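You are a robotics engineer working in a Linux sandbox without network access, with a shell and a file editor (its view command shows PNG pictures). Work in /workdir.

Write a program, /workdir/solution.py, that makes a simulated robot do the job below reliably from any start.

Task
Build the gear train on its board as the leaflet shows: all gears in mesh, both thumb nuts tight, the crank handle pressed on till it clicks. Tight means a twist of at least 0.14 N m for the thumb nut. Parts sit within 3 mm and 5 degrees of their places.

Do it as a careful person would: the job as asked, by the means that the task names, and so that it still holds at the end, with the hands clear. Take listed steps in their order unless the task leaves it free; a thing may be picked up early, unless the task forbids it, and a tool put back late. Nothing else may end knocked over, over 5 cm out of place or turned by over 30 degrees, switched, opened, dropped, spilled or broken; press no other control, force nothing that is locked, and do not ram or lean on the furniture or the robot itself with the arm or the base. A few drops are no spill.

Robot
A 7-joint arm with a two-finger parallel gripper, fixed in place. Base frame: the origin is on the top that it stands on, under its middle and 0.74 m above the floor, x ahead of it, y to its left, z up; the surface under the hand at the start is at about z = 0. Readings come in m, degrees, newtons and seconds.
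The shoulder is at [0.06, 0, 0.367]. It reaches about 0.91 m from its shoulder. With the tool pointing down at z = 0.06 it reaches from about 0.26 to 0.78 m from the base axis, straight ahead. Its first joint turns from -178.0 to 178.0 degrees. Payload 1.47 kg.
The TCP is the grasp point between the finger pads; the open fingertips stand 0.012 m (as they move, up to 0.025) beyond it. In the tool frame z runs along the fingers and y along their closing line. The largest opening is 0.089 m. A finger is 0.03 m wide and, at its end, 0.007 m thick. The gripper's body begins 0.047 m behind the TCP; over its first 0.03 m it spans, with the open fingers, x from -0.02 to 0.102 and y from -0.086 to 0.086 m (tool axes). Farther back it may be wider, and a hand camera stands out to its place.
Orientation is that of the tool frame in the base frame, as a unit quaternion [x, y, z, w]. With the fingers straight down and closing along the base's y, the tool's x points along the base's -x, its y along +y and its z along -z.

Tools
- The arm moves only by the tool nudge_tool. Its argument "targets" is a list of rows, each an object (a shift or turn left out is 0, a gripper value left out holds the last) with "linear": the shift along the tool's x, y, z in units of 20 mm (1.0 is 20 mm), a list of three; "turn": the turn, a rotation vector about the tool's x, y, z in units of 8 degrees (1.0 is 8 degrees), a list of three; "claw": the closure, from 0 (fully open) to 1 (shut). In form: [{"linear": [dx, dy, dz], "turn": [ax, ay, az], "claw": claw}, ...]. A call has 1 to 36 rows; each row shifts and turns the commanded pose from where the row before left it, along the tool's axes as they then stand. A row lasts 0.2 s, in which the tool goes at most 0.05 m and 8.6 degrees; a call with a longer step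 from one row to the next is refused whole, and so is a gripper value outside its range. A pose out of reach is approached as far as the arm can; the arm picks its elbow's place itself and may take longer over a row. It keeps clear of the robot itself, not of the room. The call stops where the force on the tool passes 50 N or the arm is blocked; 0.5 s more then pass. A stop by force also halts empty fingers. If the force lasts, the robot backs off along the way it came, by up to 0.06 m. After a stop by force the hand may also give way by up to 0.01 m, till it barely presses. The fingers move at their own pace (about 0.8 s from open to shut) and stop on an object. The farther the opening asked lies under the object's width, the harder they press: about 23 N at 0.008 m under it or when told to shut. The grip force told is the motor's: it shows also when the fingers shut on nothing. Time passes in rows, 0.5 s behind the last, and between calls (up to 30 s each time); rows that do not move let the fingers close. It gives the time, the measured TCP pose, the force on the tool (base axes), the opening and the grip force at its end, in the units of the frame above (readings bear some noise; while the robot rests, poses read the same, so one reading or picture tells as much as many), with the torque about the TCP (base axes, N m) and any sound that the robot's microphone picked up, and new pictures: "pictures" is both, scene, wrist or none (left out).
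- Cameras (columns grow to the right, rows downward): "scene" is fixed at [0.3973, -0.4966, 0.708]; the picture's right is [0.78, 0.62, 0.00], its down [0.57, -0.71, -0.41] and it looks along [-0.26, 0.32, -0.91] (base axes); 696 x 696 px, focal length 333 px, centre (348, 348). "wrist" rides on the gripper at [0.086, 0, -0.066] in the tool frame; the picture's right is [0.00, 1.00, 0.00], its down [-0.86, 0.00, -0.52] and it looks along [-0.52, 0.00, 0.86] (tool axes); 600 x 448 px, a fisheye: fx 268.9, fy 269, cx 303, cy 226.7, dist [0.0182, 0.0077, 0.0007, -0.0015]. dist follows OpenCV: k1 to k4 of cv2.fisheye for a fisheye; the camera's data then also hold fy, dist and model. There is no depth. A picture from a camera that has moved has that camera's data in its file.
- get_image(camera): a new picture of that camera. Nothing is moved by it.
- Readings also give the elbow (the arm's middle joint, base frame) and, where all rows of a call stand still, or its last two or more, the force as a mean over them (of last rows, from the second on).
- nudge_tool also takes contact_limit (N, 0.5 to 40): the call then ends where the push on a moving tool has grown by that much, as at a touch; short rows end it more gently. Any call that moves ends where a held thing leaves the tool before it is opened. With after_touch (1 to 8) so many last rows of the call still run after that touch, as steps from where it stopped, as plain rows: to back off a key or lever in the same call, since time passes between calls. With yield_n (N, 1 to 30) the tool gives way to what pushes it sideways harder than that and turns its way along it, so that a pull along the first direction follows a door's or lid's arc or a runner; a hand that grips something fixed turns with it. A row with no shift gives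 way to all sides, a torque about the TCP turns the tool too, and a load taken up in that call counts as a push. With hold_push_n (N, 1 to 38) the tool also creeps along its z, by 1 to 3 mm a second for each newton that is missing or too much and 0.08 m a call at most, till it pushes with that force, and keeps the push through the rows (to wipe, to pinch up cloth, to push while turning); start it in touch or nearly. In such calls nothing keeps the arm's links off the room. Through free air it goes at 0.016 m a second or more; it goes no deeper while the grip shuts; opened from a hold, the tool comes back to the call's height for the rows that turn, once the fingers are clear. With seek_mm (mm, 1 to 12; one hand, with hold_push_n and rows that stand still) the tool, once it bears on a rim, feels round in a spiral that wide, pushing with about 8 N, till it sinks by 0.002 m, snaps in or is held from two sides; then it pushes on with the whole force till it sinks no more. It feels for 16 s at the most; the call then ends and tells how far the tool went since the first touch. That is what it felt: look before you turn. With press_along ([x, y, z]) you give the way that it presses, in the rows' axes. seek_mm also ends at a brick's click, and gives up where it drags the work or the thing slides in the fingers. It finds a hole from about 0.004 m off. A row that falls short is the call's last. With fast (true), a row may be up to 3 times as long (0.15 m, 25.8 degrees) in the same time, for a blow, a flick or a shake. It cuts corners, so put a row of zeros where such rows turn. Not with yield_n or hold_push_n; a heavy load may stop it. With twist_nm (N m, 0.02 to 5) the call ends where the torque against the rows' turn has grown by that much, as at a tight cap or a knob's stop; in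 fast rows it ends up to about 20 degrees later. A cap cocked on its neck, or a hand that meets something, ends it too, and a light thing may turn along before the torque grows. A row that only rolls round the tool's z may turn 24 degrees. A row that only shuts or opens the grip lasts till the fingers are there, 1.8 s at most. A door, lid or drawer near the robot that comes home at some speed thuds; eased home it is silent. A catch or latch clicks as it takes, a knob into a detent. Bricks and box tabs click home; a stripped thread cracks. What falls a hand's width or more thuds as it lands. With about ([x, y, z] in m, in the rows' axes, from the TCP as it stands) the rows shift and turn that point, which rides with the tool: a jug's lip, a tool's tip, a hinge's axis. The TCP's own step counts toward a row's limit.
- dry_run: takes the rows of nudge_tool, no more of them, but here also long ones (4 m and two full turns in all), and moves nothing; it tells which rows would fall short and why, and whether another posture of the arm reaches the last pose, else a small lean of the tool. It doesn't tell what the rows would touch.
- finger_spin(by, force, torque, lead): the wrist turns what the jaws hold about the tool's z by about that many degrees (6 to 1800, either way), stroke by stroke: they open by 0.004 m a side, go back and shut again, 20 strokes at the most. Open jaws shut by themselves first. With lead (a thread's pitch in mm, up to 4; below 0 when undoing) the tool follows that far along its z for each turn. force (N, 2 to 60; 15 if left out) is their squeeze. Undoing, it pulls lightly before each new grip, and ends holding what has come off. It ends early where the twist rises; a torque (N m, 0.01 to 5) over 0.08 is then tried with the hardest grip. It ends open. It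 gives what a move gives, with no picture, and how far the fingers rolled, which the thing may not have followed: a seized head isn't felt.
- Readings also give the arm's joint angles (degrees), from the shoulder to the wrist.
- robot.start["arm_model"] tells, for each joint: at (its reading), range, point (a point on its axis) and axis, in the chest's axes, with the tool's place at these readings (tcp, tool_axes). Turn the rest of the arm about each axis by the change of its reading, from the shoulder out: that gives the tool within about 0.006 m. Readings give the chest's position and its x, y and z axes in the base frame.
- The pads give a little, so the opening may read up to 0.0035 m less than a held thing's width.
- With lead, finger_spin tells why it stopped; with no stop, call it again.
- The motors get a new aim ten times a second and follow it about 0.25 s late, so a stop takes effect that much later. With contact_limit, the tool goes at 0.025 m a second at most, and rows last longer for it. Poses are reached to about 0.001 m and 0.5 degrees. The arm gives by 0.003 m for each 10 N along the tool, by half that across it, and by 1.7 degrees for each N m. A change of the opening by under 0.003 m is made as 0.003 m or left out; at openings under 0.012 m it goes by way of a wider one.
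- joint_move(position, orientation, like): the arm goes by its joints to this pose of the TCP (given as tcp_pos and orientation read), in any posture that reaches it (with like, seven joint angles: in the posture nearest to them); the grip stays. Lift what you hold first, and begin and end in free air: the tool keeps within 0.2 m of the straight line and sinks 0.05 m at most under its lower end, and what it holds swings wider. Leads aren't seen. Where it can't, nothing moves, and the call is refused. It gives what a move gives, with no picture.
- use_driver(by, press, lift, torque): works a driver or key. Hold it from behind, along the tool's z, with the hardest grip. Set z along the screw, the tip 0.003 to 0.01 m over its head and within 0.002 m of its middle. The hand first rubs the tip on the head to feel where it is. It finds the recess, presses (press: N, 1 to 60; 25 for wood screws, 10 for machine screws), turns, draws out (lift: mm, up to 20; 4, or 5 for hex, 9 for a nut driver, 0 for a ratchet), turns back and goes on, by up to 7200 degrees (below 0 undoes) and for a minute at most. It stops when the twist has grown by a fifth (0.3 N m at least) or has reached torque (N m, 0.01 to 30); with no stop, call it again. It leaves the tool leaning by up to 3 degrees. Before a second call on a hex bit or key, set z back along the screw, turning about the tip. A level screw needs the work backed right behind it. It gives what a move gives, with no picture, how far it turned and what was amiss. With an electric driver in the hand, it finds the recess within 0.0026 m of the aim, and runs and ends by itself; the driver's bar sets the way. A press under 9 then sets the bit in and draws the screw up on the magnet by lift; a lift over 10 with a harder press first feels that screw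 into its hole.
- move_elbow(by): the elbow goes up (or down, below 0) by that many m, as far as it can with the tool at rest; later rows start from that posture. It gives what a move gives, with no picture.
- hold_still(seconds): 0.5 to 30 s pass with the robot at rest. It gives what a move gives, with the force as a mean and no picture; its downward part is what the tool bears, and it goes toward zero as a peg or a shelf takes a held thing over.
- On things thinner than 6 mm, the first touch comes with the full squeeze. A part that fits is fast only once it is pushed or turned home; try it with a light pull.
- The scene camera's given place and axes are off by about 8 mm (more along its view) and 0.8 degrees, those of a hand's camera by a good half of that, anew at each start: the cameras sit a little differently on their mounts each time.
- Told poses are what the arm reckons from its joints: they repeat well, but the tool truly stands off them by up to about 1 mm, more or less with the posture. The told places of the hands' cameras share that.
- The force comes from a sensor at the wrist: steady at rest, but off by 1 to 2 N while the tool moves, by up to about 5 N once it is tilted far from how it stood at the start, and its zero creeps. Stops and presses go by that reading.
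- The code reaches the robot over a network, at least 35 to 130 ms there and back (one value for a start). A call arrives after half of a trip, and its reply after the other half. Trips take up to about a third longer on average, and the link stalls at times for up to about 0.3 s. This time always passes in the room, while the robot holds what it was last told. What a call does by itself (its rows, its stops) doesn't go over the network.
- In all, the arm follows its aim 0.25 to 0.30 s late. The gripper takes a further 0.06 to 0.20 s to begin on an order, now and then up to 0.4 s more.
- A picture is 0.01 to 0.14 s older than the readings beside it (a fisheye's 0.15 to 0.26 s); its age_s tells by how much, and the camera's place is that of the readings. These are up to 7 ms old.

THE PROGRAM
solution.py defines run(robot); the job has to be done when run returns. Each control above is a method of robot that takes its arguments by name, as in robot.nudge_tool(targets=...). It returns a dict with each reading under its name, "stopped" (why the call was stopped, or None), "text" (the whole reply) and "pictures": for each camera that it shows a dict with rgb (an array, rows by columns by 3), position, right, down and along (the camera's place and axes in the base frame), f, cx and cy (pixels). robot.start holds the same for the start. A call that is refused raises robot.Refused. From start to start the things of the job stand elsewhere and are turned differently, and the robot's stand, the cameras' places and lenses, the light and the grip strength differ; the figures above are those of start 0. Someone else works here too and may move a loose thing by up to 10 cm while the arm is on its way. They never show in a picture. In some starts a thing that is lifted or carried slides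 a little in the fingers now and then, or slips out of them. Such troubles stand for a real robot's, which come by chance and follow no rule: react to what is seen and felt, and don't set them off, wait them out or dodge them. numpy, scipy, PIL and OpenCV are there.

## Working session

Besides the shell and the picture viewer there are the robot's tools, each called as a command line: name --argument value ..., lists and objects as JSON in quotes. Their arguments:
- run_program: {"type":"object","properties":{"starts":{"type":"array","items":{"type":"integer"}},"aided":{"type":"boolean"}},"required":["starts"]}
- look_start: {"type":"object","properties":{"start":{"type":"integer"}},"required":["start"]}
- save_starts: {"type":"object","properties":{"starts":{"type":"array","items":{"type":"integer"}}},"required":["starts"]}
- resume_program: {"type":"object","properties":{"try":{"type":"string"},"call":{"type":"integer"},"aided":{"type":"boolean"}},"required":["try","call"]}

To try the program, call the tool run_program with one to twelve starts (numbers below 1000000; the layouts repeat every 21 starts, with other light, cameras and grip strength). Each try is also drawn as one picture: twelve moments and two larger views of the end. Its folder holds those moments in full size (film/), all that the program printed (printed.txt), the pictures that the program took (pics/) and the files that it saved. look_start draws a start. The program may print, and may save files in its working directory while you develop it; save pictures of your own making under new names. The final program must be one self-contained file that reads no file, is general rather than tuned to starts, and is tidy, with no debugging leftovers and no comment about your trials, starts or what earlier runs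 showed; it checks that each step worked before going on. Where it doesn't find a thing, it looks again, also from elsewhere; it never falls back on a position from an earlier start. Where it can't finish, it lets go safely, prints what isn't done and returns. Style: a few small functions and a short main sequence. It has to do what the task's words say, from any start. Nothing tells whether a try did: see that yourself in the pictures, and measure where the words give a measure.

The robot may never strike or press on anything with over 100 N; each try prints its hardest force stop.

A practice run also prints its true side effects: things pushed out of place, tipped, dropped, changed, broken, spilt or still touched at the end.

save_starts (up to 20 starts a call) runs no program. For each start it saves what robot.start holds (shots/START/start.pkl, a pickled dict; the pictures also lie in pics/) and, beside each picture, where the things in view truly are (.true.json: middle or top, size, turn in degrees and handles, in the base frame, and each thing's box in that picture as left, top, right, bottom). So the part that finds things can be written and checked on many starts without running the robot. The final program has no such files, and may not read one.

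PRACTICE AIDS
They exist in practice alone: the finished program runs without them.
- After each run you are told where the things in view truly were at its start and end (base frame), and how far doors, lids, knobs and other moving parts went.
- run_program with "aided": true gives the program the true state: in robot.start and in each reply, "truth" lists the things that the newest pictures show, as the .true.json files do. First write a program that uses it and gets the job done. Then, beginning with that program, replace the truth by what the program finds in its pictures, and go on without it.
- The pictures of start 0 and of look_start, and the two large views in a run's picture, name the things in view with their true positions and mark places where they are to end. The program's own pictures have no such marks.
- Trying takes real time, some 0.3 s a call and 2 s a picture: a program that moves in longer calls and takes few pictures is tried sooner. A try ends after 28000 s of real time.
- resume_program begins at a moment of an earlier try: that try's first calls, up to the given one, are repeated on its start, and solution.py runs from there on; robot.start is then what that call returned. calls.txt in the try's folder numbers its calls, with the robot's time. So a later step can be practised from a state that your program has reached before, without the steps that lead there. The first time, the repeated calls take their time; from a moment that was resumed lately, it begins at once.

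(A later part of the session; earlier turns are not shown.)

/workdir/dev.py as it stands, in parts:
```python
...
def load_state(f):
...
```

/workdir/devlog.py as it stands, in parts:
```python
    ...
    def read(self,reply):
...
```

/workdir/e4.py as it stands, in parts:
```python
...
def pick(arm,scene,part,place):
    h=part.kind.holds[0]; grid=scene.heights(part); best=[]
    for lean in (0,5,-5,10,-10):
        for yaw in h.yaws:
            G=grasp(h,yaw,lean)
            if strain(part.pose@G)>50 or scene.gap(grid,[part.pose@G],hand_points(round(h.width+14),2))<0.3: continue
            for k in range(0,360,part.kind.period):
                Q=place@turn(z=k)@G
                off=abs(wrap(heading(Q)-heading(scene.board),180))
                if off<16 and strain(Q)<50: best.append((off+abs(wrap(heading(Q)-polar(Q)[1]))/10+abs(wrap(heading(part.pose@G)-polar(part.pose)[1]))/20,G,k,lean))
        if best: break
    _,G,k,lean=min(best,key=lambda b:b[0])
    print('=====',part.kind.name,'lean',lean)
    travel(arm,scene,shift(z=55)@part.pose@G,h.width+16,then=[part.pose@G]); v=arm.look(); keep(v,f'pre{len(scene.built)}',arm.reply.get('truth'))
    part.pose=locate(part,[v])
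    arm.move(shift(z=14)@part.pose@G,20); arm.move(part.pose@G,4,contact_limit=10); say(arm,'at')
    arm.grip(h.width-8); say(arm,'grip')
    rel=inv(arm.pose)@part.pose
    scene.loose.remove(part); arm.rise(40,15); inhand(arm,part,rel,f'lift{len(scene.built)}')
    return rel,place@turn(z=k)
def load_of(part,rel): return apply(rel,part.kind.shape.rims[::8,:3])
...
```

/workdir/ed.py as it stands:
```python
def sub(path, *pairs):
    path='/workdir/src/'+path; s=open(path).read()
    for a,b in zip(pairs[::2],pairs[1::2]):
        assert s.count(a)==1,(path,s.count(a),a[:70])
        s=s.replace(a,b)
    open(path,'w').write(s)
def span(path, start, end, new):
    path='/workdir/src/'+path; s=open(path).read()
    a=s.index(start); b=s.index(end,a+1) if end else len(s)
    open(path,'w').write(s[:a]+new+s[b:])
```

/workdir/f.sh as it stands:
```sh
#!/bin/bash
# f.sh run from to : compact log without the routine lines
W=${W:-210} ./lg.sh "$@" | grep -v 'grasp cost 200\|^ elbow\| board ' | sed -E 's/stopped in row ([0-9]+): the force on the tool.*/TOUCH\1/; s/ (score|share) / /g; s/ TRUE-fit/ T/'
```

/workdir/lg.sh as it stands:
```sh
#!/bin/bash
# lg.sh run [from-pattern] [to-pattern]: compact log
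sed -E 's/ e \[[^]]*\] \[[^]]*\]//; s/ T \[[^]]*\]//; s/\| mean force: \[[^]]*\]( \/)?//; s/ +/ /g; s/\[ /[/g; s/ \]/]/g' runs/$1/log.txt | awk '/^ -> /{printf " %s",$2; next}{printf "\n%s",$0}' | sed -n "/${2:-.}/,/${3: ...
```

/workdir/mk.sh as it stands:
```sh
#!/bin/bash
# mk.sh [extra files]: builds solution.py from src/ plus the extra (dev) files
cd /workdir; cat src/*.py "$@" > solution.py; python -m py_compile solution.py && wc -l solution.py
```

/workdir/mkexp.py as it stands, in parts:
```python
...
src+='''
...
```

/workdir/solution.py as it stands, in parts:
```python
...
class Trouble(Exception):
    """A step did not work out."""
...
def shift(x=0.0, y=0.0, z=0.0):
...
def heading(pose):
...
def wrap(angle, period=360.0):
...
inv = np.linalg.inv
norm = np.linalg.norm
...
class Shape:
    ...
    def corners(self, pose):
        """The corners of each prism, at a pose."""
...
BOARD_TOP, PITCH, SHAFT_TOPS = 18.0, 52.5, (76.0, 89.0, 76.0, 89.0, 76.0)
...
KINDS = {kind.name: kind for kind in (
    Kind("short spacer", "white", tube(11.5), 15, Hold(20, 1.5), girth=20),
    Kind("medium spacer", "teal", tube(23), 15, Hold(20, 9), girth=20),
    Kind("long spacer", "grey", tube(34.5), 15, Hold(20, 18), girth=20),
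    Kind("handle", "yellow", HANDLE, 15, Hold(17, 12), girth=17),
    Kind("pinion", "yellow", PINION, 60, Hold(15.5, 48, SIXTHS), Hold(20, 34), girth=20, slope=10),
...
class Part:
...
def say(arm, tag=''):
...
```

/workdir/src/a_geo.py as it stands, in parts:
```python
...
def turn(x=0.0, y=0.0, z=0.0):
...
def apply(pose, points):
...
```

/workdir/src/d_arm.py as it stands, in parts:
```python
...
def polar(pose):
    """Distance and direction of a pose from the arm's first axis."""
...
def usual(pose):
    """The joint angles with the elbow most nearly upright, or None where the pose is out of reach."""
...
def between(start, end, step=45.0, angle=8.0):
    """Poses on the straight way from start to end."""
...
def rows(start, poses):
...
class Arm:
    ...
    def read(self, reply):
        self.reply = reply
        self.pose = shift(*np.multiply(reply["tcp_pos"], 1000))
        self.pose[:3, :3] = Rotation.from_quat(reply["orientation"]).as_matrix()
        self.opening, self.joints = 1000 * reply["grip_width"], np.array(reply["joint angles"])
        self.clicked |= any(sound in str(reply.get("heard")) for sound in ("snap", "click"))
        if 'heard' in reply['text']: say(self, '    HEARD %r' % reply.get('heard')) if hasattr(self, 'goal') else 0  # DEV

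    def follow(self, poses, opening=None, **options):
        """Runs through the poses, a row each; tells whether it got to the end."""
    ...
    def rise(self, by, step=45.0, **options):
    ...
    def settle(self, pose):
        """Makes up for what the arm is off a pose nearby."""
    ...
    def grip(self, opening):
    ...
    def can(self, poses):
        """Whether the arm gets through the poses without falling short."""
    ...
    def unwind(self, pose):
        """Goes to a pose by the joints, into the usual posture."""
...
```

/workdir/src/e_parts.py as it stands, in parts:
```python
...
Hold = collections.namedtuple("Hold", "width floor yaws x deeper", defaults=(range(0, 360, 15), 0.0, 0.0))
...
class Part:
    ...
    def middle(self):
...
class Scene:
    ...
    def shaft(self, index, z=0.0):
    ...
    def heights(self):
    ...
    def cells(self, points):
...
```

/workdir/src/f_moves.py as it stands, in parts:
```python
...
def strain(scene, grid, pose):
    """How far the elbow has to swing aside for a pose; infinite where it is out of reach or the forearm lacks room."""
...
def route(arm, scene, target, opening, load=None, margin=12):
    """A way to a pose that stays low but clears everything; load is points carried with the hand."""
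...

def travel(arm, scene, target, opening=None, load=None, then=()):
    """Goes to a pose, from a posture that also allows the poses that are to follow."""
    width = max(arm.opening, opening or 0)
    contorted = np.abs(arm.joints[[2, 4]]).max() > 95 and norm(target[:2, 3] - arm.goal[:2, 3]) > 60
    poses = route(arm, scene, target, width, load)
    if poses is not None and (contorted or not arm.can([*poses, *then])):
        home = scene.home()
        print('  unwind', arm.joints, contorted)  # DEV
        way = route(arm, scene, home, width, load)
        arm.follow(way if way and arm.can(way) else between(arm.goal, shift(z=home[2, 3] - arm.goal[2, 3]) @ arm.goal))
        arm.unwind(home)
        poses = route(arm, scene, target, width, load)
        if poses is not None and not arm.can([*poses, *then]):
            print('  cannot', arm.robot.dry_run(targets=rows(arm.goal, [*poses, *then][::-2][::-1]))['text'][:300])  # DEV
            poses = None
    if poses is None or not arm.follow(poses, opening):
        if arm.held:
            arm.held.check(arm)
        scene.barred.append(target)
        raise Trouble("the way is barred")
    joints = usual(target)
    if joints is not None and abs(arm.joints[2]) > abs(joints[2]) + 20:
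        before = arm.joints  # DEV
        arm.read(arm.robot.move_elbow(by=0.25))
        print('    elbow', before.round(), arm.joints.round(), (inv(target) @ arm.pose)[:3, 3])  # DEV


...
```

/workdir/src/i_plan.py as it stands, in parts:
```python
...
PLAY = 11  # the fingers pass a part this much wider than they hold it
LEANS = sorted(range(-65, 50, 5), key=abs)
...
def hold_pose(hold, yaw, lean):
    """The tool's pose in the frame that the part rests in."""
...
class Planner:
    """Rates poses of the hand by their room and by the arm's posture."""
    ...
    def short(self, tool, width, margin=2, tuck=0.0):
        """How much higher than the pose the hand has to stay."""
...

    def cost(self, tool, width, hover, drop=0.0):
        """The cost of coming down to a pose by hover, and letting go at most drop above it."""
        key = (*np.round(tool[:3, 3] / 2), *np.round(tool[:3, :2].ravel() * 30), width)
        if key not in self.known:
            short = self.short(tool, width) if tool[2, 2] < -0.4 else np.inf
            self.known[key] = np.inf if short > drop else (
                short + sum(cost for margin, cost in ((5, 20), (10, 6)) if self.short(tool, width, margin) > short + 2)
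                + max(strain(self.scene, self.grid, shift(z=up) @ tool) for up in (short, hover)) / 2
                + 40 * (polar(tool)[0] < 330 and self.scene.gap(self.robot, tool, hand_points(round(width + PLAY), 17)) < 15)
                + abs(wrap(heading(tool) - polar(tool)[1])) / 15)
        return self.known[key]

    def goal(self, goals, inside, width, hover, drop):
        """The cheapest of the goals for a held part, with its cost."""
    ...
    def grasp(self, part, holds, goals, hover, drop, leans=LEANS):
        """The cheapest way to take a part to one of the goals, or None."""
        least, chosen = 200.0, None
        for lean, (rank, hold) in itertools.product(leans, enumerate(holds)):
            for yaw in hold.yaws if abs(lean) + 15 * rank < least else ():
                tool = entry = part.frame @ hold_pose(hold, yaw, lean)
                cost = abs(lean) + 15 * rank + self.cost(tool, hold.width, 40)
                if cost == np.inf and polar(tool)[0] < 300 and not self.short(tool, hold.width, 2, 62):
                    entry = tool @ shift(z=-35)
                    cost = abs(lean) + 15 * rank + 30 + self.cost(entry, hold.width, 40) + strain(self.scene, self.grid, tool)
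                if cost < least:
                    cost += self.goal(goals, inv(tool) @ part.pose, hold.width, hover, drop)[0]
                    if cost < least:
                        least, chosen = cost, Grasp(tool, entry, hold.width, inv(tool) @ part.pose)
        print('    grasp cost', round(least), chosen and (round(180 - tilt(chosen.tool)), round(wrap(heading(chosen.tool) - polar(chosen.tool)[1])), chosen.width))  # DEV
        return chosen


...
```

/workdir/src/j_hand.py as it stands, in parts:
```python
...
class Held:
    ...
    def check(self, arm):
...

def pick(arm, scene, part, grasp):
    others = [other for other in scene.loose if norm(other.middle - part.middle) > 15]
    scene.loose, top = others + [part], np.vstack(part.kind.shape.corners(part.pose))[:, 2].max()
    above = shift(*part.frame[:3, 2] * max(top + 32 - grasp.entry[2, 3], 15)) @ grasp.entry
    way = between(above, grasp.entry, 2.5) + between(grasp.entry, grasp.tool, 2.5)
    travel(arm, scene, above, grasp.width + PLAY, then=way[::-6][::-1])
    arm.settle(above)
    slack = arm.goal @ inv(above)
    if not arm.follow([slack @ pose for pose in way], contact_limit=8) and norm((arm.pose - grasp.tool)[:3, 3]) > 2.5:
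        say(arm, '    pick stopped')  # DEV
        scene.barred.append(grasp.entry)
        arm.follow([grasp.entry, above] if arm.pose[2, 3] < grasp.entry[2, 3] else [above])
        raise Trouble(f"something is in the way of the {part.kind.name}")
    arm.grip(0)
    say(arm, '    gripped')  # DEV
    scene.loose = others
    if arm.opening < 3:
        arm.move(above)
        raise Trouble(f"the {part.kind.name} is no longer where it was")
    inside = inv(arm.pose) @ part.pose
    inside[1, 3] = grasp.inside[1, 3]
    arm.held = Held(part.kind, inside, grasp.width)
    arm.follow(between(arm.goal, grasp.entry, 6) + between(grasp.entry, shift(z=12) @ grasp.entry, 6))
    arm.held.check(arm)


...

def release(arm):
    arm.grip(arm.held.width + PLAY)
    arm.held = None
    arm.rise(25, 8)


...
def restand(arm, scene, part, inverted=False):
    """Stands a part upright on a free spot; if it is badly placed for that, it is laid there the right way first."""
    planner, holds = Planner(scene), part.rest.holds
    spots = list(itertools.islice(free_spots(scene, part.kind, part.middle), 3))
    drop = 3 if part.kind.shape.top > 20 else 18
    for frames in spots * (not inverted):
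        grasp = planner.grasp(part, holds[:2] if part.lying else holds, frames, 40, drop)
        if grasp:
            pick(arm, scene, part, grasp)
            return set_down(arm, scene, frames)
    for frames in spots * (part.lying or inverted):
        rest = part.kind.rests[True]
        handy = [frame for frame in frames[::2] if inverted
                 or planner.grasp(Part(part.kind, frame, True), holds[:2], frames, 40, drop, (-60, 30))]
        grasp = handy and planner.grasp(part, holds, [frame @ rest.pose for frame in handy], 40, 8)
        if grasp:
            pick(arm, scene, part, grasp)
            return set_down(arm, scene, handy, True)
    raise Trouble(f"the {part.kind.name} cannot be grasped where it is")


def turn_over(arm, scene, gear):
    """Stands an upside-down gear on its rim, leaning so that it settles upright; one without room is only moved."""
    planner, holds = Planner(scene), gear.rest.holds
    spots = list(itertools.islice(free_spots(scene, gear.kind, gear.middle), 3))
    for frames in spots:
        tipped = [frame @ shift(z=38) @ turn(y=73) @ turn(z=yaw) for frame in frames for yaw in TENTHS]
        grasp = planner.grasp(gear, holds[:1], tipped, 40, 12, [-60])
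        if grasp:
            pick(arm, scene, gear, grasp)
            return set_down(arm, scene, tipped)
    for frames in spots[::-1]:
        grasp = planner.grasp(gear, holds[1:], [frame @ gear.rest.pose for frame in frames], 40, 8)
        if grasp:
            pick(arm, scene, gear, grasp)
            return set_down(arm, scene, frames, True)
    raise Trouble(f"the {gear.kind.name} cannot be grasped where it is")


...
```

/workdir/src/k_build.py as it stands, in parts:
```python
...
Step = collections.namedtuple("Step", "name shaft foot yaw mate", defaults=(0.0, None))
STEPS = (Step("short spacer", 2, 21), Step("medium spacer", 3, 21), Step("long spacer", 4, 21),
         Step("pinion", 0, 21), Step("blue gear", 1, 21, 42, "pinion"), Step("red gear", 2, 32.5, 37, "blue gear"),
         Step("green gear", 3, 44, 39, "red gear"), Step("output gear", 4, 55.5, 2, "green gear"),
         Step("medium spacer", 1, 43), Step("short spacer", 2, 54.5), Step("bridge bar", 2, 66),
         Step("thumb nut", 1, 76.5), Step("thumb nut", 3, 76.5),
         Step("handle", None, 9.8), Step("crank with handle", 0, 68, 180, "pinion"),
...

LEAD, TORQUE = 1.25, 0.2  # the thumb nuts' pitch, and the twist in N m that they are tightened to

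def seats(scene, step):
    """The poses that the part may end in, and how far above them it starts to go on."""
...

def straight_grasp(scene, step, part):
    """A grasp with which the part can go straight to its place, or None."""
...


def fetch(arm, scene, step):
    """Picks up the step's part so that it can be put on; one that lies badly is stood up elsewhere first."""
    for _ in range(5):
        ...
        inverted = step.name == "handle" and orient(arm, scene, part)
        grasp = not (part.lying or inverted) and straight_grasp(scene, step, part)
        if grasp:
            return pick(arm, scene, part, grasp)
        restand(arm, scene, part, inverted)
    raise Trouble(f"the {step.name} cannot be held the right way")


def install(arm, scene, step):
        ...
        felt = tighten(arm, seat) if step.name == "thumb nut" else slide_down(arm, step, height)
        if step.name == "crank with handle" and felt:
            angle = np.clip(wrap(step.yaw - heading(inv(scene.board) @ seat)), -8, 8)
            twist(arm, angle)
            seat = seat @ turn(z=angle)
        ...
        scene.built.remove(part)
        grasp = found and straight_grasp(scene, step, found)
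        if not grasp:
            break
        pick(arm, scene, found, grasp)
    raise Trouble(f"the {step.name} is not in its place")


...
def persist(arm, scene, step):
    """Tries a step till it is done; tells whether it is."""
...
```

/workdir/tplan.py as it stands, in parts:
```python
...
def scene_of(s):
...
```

```bash
cd /workdir; cat > e.py <<'EOF'
from ed import *
span('f_moves.py','def travel','    joints = usual(target)\n    if joints is not None and abs(arm.joints[2])','''def passage(arm, scene, target, opening, load=None, then=()):
    """A way to a pose that also allows the poses that are to follow, or None; the arm may first go home to unwind."""
    opening, home = max(arm.opening, opening or 0), scene.home()
    contorted = np.abs(arm.joints[[2, 4]]).max() > 95 and norm(target[:2, 3] - arm.goal[:2, 3]) > 60
    poses = route(arm, scene, target, opening, load)
    if poses is None or (not contorted and arm.can([*poses, *then])):
        return poses
    if contorted or norm(arm.goal - home) > 1:
        print('  unwind', arm.joints, contorted)  # DEV
        way = route(arm, scene, home, opening, load)
        arm.follow(way) if way and arm.can(way) else arm.rise(home[2, 3] - arm.goal[2, 3], 12)
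        arm.unwind(home)
        poses = route(arm, scene, target, opening, load)
        if poses is not None and arm.can([*poses, *then]):
            return poses
    if poses: print('  cannot', arm.robot.dry_run(targets=rows(arm.goal, [*poses, *then][::-2][::-1]))['text'][:300])  # DEV
    return None


def travel(arm, scene, target, opening=None, load=None, then=(), poses=None):
    """Goes to a pose, by the given poses or by a way that it finds."""
    poses = poses or passage(arm, scene, target, opening, load, then)
    if poses is None or not arm.follow(poses, opening):
        if arm.held:
            arm.held.check(arm)
        scene.barred.append(target)
        raise Trouble("the way is barred")
''')
sub('i_plan.py','''    def cost(self, tool, width, hover, drop=0.0):''','''    @staticmethod
    def key(tool, width):
        return *np.round(tool[:3, 3] / 2), *np.round(tool[:3, :2].ravel() * 30), width

    def cost(self, tool, width, hover, drop=0.0):''',
'''        key = (*np.round(tool[:3, 3] / 2), *np.round(tool[:3, :2].ravel() * 30), width)
        if key''','''        key = self.key(tool, width)
        if key''')
span('j_hand.py','def pick','    arm.settle(above)','''def take(arm, planner, part, holds, goals, hover, drop, leans=LEANS):
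    """Picks up a part so that it can go to one of the goals; tells whether the arm has a way to do that."""
    scene, top = planner.scene, np.vstack(part.kind.shape.corners(part.pose))[:, 2].max()
    scene.loose = [other for other in scene.loose if norm(other.middle - part.middle) > 15] + [part]
    for _ in range(40):
        grasp = planner.grasp(part, holds, goals, hover, drop, leans)
        if grasp is None:
            break
        above = shift(*part.frame[:3, 2] * max(top + 32 - grasp.entry[2, 3], 15)) @ grasp.entry
        way = between(above, grasp.entry, 2.5) + between(grasp.entry, grasp.tool, 2.5)
        poses = passage(arm, scene, above, grasp.width + PLAY, then=way[::-6][::-1])
        if poses:
            travel(arm, scene, above, grasp.width + PLAY, poses=poses)
            pick(arm, scene, part, grasp, above, way)
            return True
        planner.known[planner.key(grasp.entry, grasp.width)] = np.inf
    return False


def pick(arm, scene, part, grasp, above, way):
    """Goes down the way from above, grips the part and lifts it."""
''')
sub('j_hand.py','    scene.loose = others\n','    scene.loose.remove(part)\n',
'''def release(arm):
    arm.grip(arm.held.width + PLAY)
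    arm.held = None
    arm.rise(25, 8)''','''def release(arm, over=0):
    """Lets go and lifts the fingertips clear, to over a height at least."""
    arm.grip(arm.held.width + PLAY)
    arm.held = None
    arm.rise(max(25, over + 30 - arm.goal[2, 3]), 6)''',
'''        grasp = planner.grasp(part, holds[:2] if part.lying else holds, frames, 40, drop)
        if grasp:
            pick(arm, scene, part, grasp)
''','''        if take(arm, planner, part, holds[:2] if part.lying else holds, frames, 40, drop):
''',
'''        grasp = handy and planner.grasp(part, holds, [frame @ rest.pose for frame in handy], 40, 8)
        if grasp:
            pick(arm, scene, part, grasp)
''','''        if handy and take(arm, planner, part, holds, [frame @ rest.pose for frame in handy], 40, 8):
''',
'''        grasp = planner.grasp(gear, holds[:1], tipped, 40, 12, [-60])
        if grasp:
            pick(arm, scene, gear, grasp)
''','''        if take(arm, planner, gear, holds[:1], tipped, 40, 12, [-60]):
''',
'''        grasp = planner.grasp(gear, holds[1:], [frame @ gear.rest.pose for frame in frames], 40, 8)
        if grasp:
            pick(arm, scene, gear, grasp)
''','''        if take(arm, planner, gear, holds[1:], [frame @ gear.rest.pose for frame in frames], 40, 8):
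''')
span('k_build.py','def straight_grasp','def fetch','''def take_straight(arm, scene, step, part):
    """Picks up a part so that it can go straight to its place; tells whether there is a way to do that."""
    goals, depth = seats(scene, step)
    leans = [0] if step.name == "thumb nut" else [lean for lean in LEANS if abs(lean) <= 35]
    return take(arm, Planner(scene), part, part.rest.holds[:1], goals, depth + 12, max(depth - 9, 0), leans)


''')
sub('k_build.py','''        grasp = not (part.lying or inverted) and straight_grasp(scene, step, part)
        if grasp:
            return pick(arm, scene, part, grasp)
''','''        if not (part.lying or inverted) and take_straight(arm, scene, step, part):
            return
''','''        grasp = found and straight_grasp(scene, step, found)
        if not grasp:
            break
        pick(arm, scene, found, grasp)
''','''        if not (found and take_straight(arm, scene, step, found)):
            break
''',
'''        release(arm)
        part = Part(KINDS[step.name], seat)''','''        release(arm, SHAFT_TOPS[step.shaft])
        part = Part(KINDS[step.name], seat)''',
'Step("green gear", 3, 44, 39, "red gear"), Step("output gear", 4, 55.5, 2, "green gear")','Step("green gear", 3, 44, 15, "red gear"), Step("output gear", 4, 55.5, 0, "green gear")',
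'''        if step.name == "crank with handle" and felt:
            angle = np.clip(wrap(step.yaw - heading(inv(scene.board) @ seat)), -8, 8)
''','''        if felt and step.name in PLAYS:
            angle = np.clip(wrap(step.yaw - heading(inv(scene.board) @ seat)), -PLAYS[step.name], PLAYS[step.name])
''',
'''LEAD, TORQUE =''','''PLAYS = {"crank with handle": 8, "pointer": 3}  # how far they can be turned into line once they are on
LEAD, TORQUE =''')
sub('d_arm.py','''        if 'heard' in reply['text']:''','''        if 'passed its limit' in reply['text']: say(self, '    BUMP')  # DEV
        if 'heard' in reply['text']:''')
EOF
python e.py; cat > e11.py <<'EOF'
def exp(arm,scene):
    n=len(scene.built)
    for step in STEPS[n:n+1]:
        if not persist(arm,scene,step): break
    travel(arm, scene, scene.home(),89)
EOF
grep " 185.3 s" runs/030_start48/calls.txt; python mkexp.py runs/030_start48/state_0185.pkl e11.py; python -m py_compile solution.py
```

```text
112 185.3 s nudge_tool
```

resume_program --try "030_start48" --call 112 --aided true

```text
start 48: the program ran to its end; ended at 318 s after 93 calls; force stops 0; side effects: none; picture: runs/031_start48/film.png
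truly, at the start (base frame, m): drive pinion middle [0.373, 0.119, 0.029], turned -161.0 degrees; double gear middle [0.464, 0.278, 0.011], turned 116.0 degrees; double gear middle [0.17, 0.12, 0.011], turned -37.0 degrees; double gear middle [0.205, 0.289, 0.011], turned -55.0 degrees; output gear middle [0.406, 0.012, 0.012], turned 172.0 degrees; short spacer middle [0.383, -0.462, 0.006], turned 128.0 degrees; short spacer middle [0.39, -0.358, 0.006], turned -112.0 degrees; medium spacer middle [0.166, -0.103, 0.012], turned -110.0 degrees; medium spacer middle [0.139, -0.169, 0.012], turned -147.0 degrees; long spacer middle [0.364, -0.212, 0.017], turned -153.0 degrees; bridge bar middle [0.4, -0.289, 0.005], turned 24.0 degrees; hand crank middle [0.418, -0.098, 0.011], turned 164.0 degrees; output pointer middle [0.436, -0.182, 0.005], turned -97.0 degrees; thumb nut middle [0.395, -0.532, 0.007], turned -39.0 degrees; thumb nut middle [0.211, -0.444, 0.007], turned 113.0 degrees; crank handle middle [0.285, -0.383, 0.009], turned -68.0 degrees
truly, at the end (base frame, m): drive pinion middle [0.373, 0.119, 0.029], turned -161.0 degrees; double gear middle [0.464, 0.278, 0.011], turned 116.0 degrees; double gear middle [0.17, 0.12, 0.011], turned -37.0 degrees; double gear middle [0.205, 0.289, 0.011], turned -55.0 degrees; output gear middle [0.406, 0.012, 0.012], turned 172.0 degrees; short spacer middle [0.383, -0.462, 0.006], turned 128.0 degrees; short spacer middle [0.26, -0.15, 0.027], turned -112.0 degrees; medium spacer middle [0.108, -0.458, 0.012], turned 85.0 degrees; medium spacer middle [0.26, -0.202, 0.033], turned -132.0 degrees; long spacer middle [0.364, -0.212, 0.017], turned -153.0 degrees; bridge bar middle [0.4, -0.289, 0.005], turned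 24.0 degrees; hand crank middle [0.418, -0.098, 0.011], turned 164.0 degrees; output pointer middle [0.436, -0.182, 0.005], turned -97.0 degrees; thumb nut middle [0.395, -0.532, 0.007], turned -39.0 degrees; thumb nut middle [0.211, -0.444, 0.007], turned 113.0 degrees; crank handle middle [0.285, -0.383, 0.009], turned -68.0 degrees
```

```bash
cd /workdir; W=330 ./f.sh 031_start48 | sed 's/would fall short: //; s/the arm would meet the robot.s body/BODY/; s/ reaches the last pose//; s/ degrees//g' | head -50
```

```text
STEP medium spacer 3 0 t 185.3
 located medium spacer 0 0.77 0.83 [166.45 -104.29 11.38] 0.0 x_001_near
 grasp cost 82 (15, -1, 20)
 unwind [-51.6 -13.9 31.8 178.7 -3.9 25.2 147.3] False
 cannot row 6, 7, 8 (row 6: BODY; short by 0.009 m and 0.0; no clear posture from here; it does with the tool turned by [0.0, 15.0, 3.0] about the base axes)
 grasp cost 93 (15, -1, 20)
 cannot row 6, 7, 8 (row 6: BODY; short by 0.024 m and 0.0; no clear posture from here; it does with the tool turned by [0.0, 15.0, 3.0] about the base axes)
 grasp cost 94 (20, -121, 20)
 cannot row 12, 13, 14 (row 12: BODY; short by 0.008 m and 0.0; another posture of the arm)
 grasp cost 101 (25, -106, 20)
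 cannot row 10, 11, 12 (row 10: BODY; short by 0.009 m and 0.0; no clear posture from here; it does with the tool turned by [-8.0, 13.0, 0.0] about the base axes)
 grasp cost 107 (25, -121, 20)
 cannot row 12, 13, 14 (row 12: BODY; short by 0.01 m and 0.0; another posture of the arm)
 grasp cost 111 (30, -15, 20)
 cannot row 7, 8, 9 (row 7: BODY; short by 0.023 m and 0.0; no clear posture from here; it does with the tool turned by [5.0, 13.0, 5.0] about the base axes)
 grasp cost 133 (30, -122, 20)
 pick stopped t 214.5 p [174.3 -102.1 44.7] F [-0.3, 0.0, 0.0] w 30.8 0.1 q [-6, 14, -19, 169, -35, 26, 175] | TOUCH20
Setback: something is in the way of the medium spacer
 t 215.5 p [187.2 -98.3 84.6] F [-0.2, 0.1, -0.1] w 30.8 0.1 q [-5, 1, -16, 169, -28, 39, 170] | 
STEP medium spacer 3 1 t 215.5
 located medium spacer 0 0.76 0.87 [166.59 -104.82 11.37] 0.0 x_002_near
 grasp cost 82 (15, 0, 20)
 unwind [-25.7 -22.6 -22.9 173.1 -13.2 44. 9.7] False
 cannot row 6, 7, 8 (row 6: BODY; short by 0.009 m and 0.0; no clear posture from here; it does with the tool turned by [0.0, 15.0, 3.0] about the base axes)
 grasp cost 93 (15, 0, 20)
 cannot row 6, 7, 8 (row 6: BODY; short by 0.024 m and 0.0; no clear posture from here; it does with the tool turned by [0.0, 15.0, 3.0] about the base axes)
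 grasp cost 111 (30, -15, 20)
 cannot row 7, 8, 9 (row 7: BODY; short by 0.023 m and 0.0; no clear posture from here; it does with the tool turned by [6.0, -11.0, -7.0] about the base axes)
 grasp cost 82 (15, 0, 20)
 cannot row 6, 7, 8 (row 6: BODY; short by 0.009 m and 0.0; no clear posture from here; it does with the tool turned by [0.0, 15.0, 3.0] about the base axes)
 grasp cost 92 (15, 0, 20)
 cannot row 6, 7, 8 (row 6: BODY; short by 0.024 m and 0.0; no clear posture from here; it does with the tool turned by [0.0, 15.0, 3.0] about the base axes)
 grasp cost 108 (30, -15, 20)
 cannot row 7, 8, 9 (row 7: BODY; short by 0.023 m and 0.0; no clear posture from here; it does with the tool turned by [6.0, -11.0, -7.0] about the base axes)
 grasp cost 129 (60, 139, 20)
 cannot row 13, 14, 15 (row 13: BODY; short by 0.022 m and 0.0; another posture of the arm)
 grasp cost 140 (45, 152, 20)
 cannot row 13, 14, 15 (row 13: BODY; short by 0.01 m and 0.0; another posture of the arm)
 grasp cost 173 (55, 138, 20)
 cannot row 12, 13, 14 (row 12: BODY; short by 0.026 m and 0.0; another posture of the arm)
 grasp cost 176 (60, 139, 20)
 gripped t 246.3 p [166.8 -122.3 36.8] F [-0.2, 0.4, 1.5] w 20.0 28.3 q [-93, 41, 19, 139, 4, 60, -166] 
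 lowered to -0.3, left 1.0 t 261.9 p [104. -441.2 37.4] F [0.5, -0.1, 2.2] w 20.0 27.8 q [-72, 38, -14, 148, 167, 67, -171] | 
 unwind [-71.1 32.2 -15.8 150.3 165.6 63.7 -170.6] True
 located medium spacer 0 0.82 0.91 [139.36 -170.95 11.37] 0.0 x_003_near
 grasp cost 7 (5, 5, 20)
 gripped t 287.6 p [139.8 -171.1 34.8] F [0.0, -0.1, 0.2] w 20.0 27.9 q [-64, 14, 3, 176, 9, -6, -10] 
 in hand [0.75 0.68 0.61 0.65 0.62 0.61 0.57 0.36] [0.13 0.51 0.08] [-0.16 -0.06 -0.03] swell -0.04 T [-1.6 -0.2 0.2] tilt 0/0 x_004_held
 lowered to 81.0, left 0.0 t 298.7 p [261.5 -203.7 115.9] F [-0.1, 0.0, 0.0] w 20.0 27.8 q [-27, -2, -19, 162, -2, 26, 1] | 
 lowered to 25.0, left 0.4 t 303.9 p [261.7 -204. 60.3] F [0.5, -0.2, -0.2] w 20.0 27.9 q [-30, 12, -12, 160, 13, 13, -10] | 
```

```bash
cd /workdir; cat tplan.py; cat devtruth.py; grep -h "Setback.*no longer" -A3 runs/02[1-3]*/log.txt runs/030*/log.txt | grep -c located
```

```text
exec(open('/workdir/dev.py').read())
import io, contextlib
B=pickle.load(open('/workdir/boards.pkl','rb'))
LEAF={}
if os.path.exists('/workdir/leaflets.pkl'): LEAF=pickle.load(open('/workdir/leaflets.pkl','rb'))
def scene_of(s):
    if s in LEAF: board,leaf=LEAF[s]
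    else:
        b=B[s]; board=shift(b[0]*1000,b[1]*1000)@turn(z=b[2]); leaf=board@shift(0,222)
    sc=Scene(board); sc.leaflets=[leaf]; sc.loose=starttruth(s)
    x,y=np.meshgrid(np.arange(sc.SIZE[1])*2.+sc.LOW[0],np.arange(sc.SIZE[0])*2.+sc.LOW[1])
    q=apply(inv(board),np.dstack([x,y,0*x])); sc.bare=(abs(q[...,0])<560)&(q[...,1]>-300)&(q[...,1]<330)&(x>-40)
    return sc
if __name__=='__main__':
  print(B[0])
  for s in map(int,sys.argv[1:]) if sys.argv[1:] else range(21):
    sc=scene_of(s); out=[]
    def pick(arm,scene,part,grasp): out.append('lean%d roll%d w%g'%(180-tilt(grasp.tool),wrap(heading(grasp.tool)-polar(grasp.tool)[1]),grasp.width))
    def set_down(arm,scene,frames,lying=False): out.append('relay' if lying else 'stand')
    res=[]
    for step in STEPS:
        part=[p for p in sc.loose if p.kind.name==step.name][0]; out.clear()
        f=io.StringIO()
        with contextlib.redirect_stdout(f):
            g=not part.lying and straight_grasp(sc,step,part)
            if not g:
                try: restand(None,sc,part)
                except Trouble: out.append('FAIL')
        c=int(f.getvalue().strip().split('\n')[-1].split()[2])
        if not g or c>45: res.append('%s@r%d c%d %s'%(step.name,polar(part.frame)[0],c,' '.join(out) if not g else 'straight lean%d roll%d'%(180-tilt(g.tool),wrap(heading(g.tool)-polar(g.tool)[1]))))
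        sc.loose.remove(part); sc.built.append(Part(part.kind,seats(sc,step)[0][0]))
    print(s,'*'*(s in LEAF),' | '.join(res),flush=True)


NAMES={'drive pinion':'pinion','hand crank':'crank','output pointer':'pointer','crank handle':'handle'}
def true_parts(things, colours=None):
    out=[]; k=0
    for t in things:
        n=NAMES.get(t['name'],t['name'])
        if n=='double gear': n=(colours or ['blue','red','green'])[k]+' gear'; k+=1
        if n not in KINDS: continue
        c=np.multiply(t['centre'],1000); K=KINDS[n]
        if t['tilt']>60 and len(K.rests)>1: out.append(Part(K,shift(c[0],c[1])@turn(z=t['yaw']),True))
        else: out.append(Part(K,shift(c[0],c[1],t['foot_top_z'][0]*1000)@turn(z=t['yaw'])@shift(-{'crank':11.5,'pointer':11.75}.get(n,0))))
    return out
5
```

```bash
cd /workdir; cat > tmc.py <<'EOF'
"""Monte Carlo: a part is moved by 6-10 cm; can the planner still take it?"""
__name__='x'
exec(open('/workdir/tplan.py').read())
rng=np.random.default_rng(int(sys.argv[1])); N=int(sys.argv[2]); scenes={}; bad=[]; n=0; t0=time.time()
def passage(*a,**k): return [1]
def travel(*a,**k): pass
def pick(*a): pass
def set_down(*a): pass
def cases(rng):
  while True:
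    s=int(rng.integers(21)); sc=scene_of(s); k=int(rng.integers(16))
    for step in STEPS[:k+1]:
        name={'crank with handle':'crank'}.get(step.name,step.name)
        part=min([p for p in sc.loose if p.kind.name==name],key=lambda p:polar(p.frame)[0]); sc.loose.remove(part)
        if step is not STEPS[k] and step.shaft is not None: sc.built.append(Part(KINDS[step.name],sc.shaft(step.shaft,step.foot)@turn(z=step.yaw)))
    grid=sc.heights(); a=rng.uniform(0,2*np.pi); d=rng.uniform(60,100)
    old=part.frame; part.frame=shift(d*np.cos(a),d*np.sin(a))@part.frame@turn(z=rng.uniform(0,360))
    pts=np.vstack(part.kind.shape.corners(part.pose)); c=part.middle
    ring=np.vstack([pts+[x,y,0] for x in (-12,0,12) for y in (-12,0,12)])
    if grid[sc.cells(ring)].max()>0 or part.middle[0]<-20: continue
    sc.loose.append(part); yield s,k,sc,part,old
if len(sys.argv)<4:
  for s,k,sc,part,old in itertools.islice(cases(rng),N):
    n+=1
    with contextlib.redirect_stdout(io.StringIO()):
        try: restand(None,sc,part); ok=True
        except Trouble: ok=False
    if not ok:
        bad.append((s,k,part.kind.name,part.frame,part.lying,n)); print(n,s,part.kind.name,'at',part.middle[:2].round(),'r %.0f'%polar(part.frame)[0],'from',old[:2,3].round(),'board',apply(inv(sc.board),part.middle)[:2].round(),'leaf',apply(inv(sc.leaflets[0]),part.middle)[:2].round(),flush=True)
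  print(len(bad),'of',n,'%.0fs'%(time.time()-t0))
EOF
(timeout 560 python tmc.py 1 150 > v/mc1.txt &  timeout 560 python tmc.py 2 150 > v/mc2.txt; wait); cat v/mc1.txt v/mc2.txt
```

```text
24 2 pointer at [ 441. -784.] r 880 from [ 439. -697.] board [484. 183.] leaf [469. -49.]
1 of 150 53s
0 of 150 60s
```

```bash
cd /workdir; (timeout 500 python tmc.py 3 900 > v/mc1.txt &  timeout 500 python tmc.py 4 900 > v/mc2.txt; wait); cat v/mc1.txt v/mc2.txt
cat > t2.py <<'EOF'
exec(open('/workdir/dev.py').read())
sc=load_state('runs/030_start44/state_1168.pkl'); p=[p for p in sc.loose if 'nut' in p.kind.name][0]; print(p.middle, apply(inv(sc.leaflets[0]),p.middle), polar(p.frame))
pl=Planner(sc)
for lean in range(-65,55,10):
    row=''
    for yaw in range(0,360,10):
        t=shift(*p.frame[:3,3])@hold_pose(Hold(27,2.5),yaw,lean)
        s=pl.short(t,27)>0; u=usual(t) is None; f=not u and strain(sc,pl.grid,t)==np.inf
        row+= '#' if s and u else 's' if s else 'u' if u else 'f' if f else 'O'
    print('%4d'%lean,row)
EOF
python t2.py
```

```text
47 19 long spacer at [ 229. -866.] r 883 from [ 202. -772.] board [618.  21.] leaf [ 618. -201.]
54 7 blue gear at [473. 797.] r 898 from [478. 708.] board [-496.  217.] leaf [-498.   -9.]
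127 5 short spacer at [ 304. -855.] r 890 from [ 303. -758.] board [547.  44.] leaf [ 547. -178.]
342 7 blue gear at [472. 785.] r 886 from [478. 708.] board [-483.  215.] leaf [-485.  -11.]
370 2 pointer at [ 519. -751.] r 876 from [ 439. -697.] board [451. 260.] leaf [437.  28.]
420 7 blue gear at [547. 712.] r 863 from [478. 708.] board [-410.  290.] leaf [-412.   64.]
507 5 short spacer at [ 297. -858.] r 890 from [ 303. -758.] board [550.  37.] leaf [ 550. -185.]
572 7 blue gear at [533. 791.] r 921 from [478. 708.] board [-489.  276.] leaf [-491.   50.]
607 7 blue gear at [538. 750.] r 889 from [478. 708.] board [-448.  281.] leaf [-450.   55.]
636 12 handle at [ 612. -444.] r 708 from [ 520. -473.] board [245. 352.] leaf [276. 134.]
10 of 900 291s
43 5 medium spacer at [ 256. -859.] r 881 from [ 251. -761.] board [551.  -4.] leaf [ 551. -226.]
190 18 pointer at [ 839. -374.] r 862 from [ 760. -322.] board [557.  69.] leaf [567. -96.]
269 5 medium spacer at [ 297. -841.] r 874 from [ 251. -761.] board [533.  37.] leaf [ 533. -185.]
284 7 blue gear at [552. 732.] r 882 from [478. 708.] board [-430.  295.] leaf [-432.   69.]
466 11 crank at [ 295. -830.] r 857 from [ 320. -728.] board [634.  31.] leaf [ 634. -191.]
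543 1 pointer at [ 850. -358.] r 856 from [ 805. -268.] board [654.  89.] leaf [ 654. -137.]
637 7 blue gear at [569. 698.] r 864 from [478. 708.] board [-396.  312.] leaf [-398.   86.]
869 3 medium spacer at [ 344. -822.] r 870 from [ 312. -729.] board [618. 136.] leaf [618. -86.]
887 7 blue gear at [506. 770.] r 890 from [478. 708.] board [-468.  250.] leaf [-470.   24.]
9 of 900 287s
[ 621.12 -566.07    7.  ] [252.82 131.92   7.  ] (np.float64(797.053357794417), np.float64(-45.25126415729571))
 -65 s##uuuuu###################sssssssss
 -55 s###uuu####################sssssssss
 -45 s###uuu####################sssssssss
 -35 ############################ssssssss
 -25 ##############################ssss##
 -15 ####################################
  -5 ####################################
   5 ####################################
  15 ####################################
  25 ############ssss####################
  35 ##########ssssssss#####u############
  45 #########ssssssssss#################
```

```bash
cd /workdir; python - <<'EOF'
from ed import *
sub('i_plan.py','least, chosen = 200.0, None','least, chosen = 260.0, None')
EOF
sed -i "s/grasp cost 200/grasp cost 2[06]0/" f.sh
./mk.sh devlog.py
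```

```text
1710 solution.py
```

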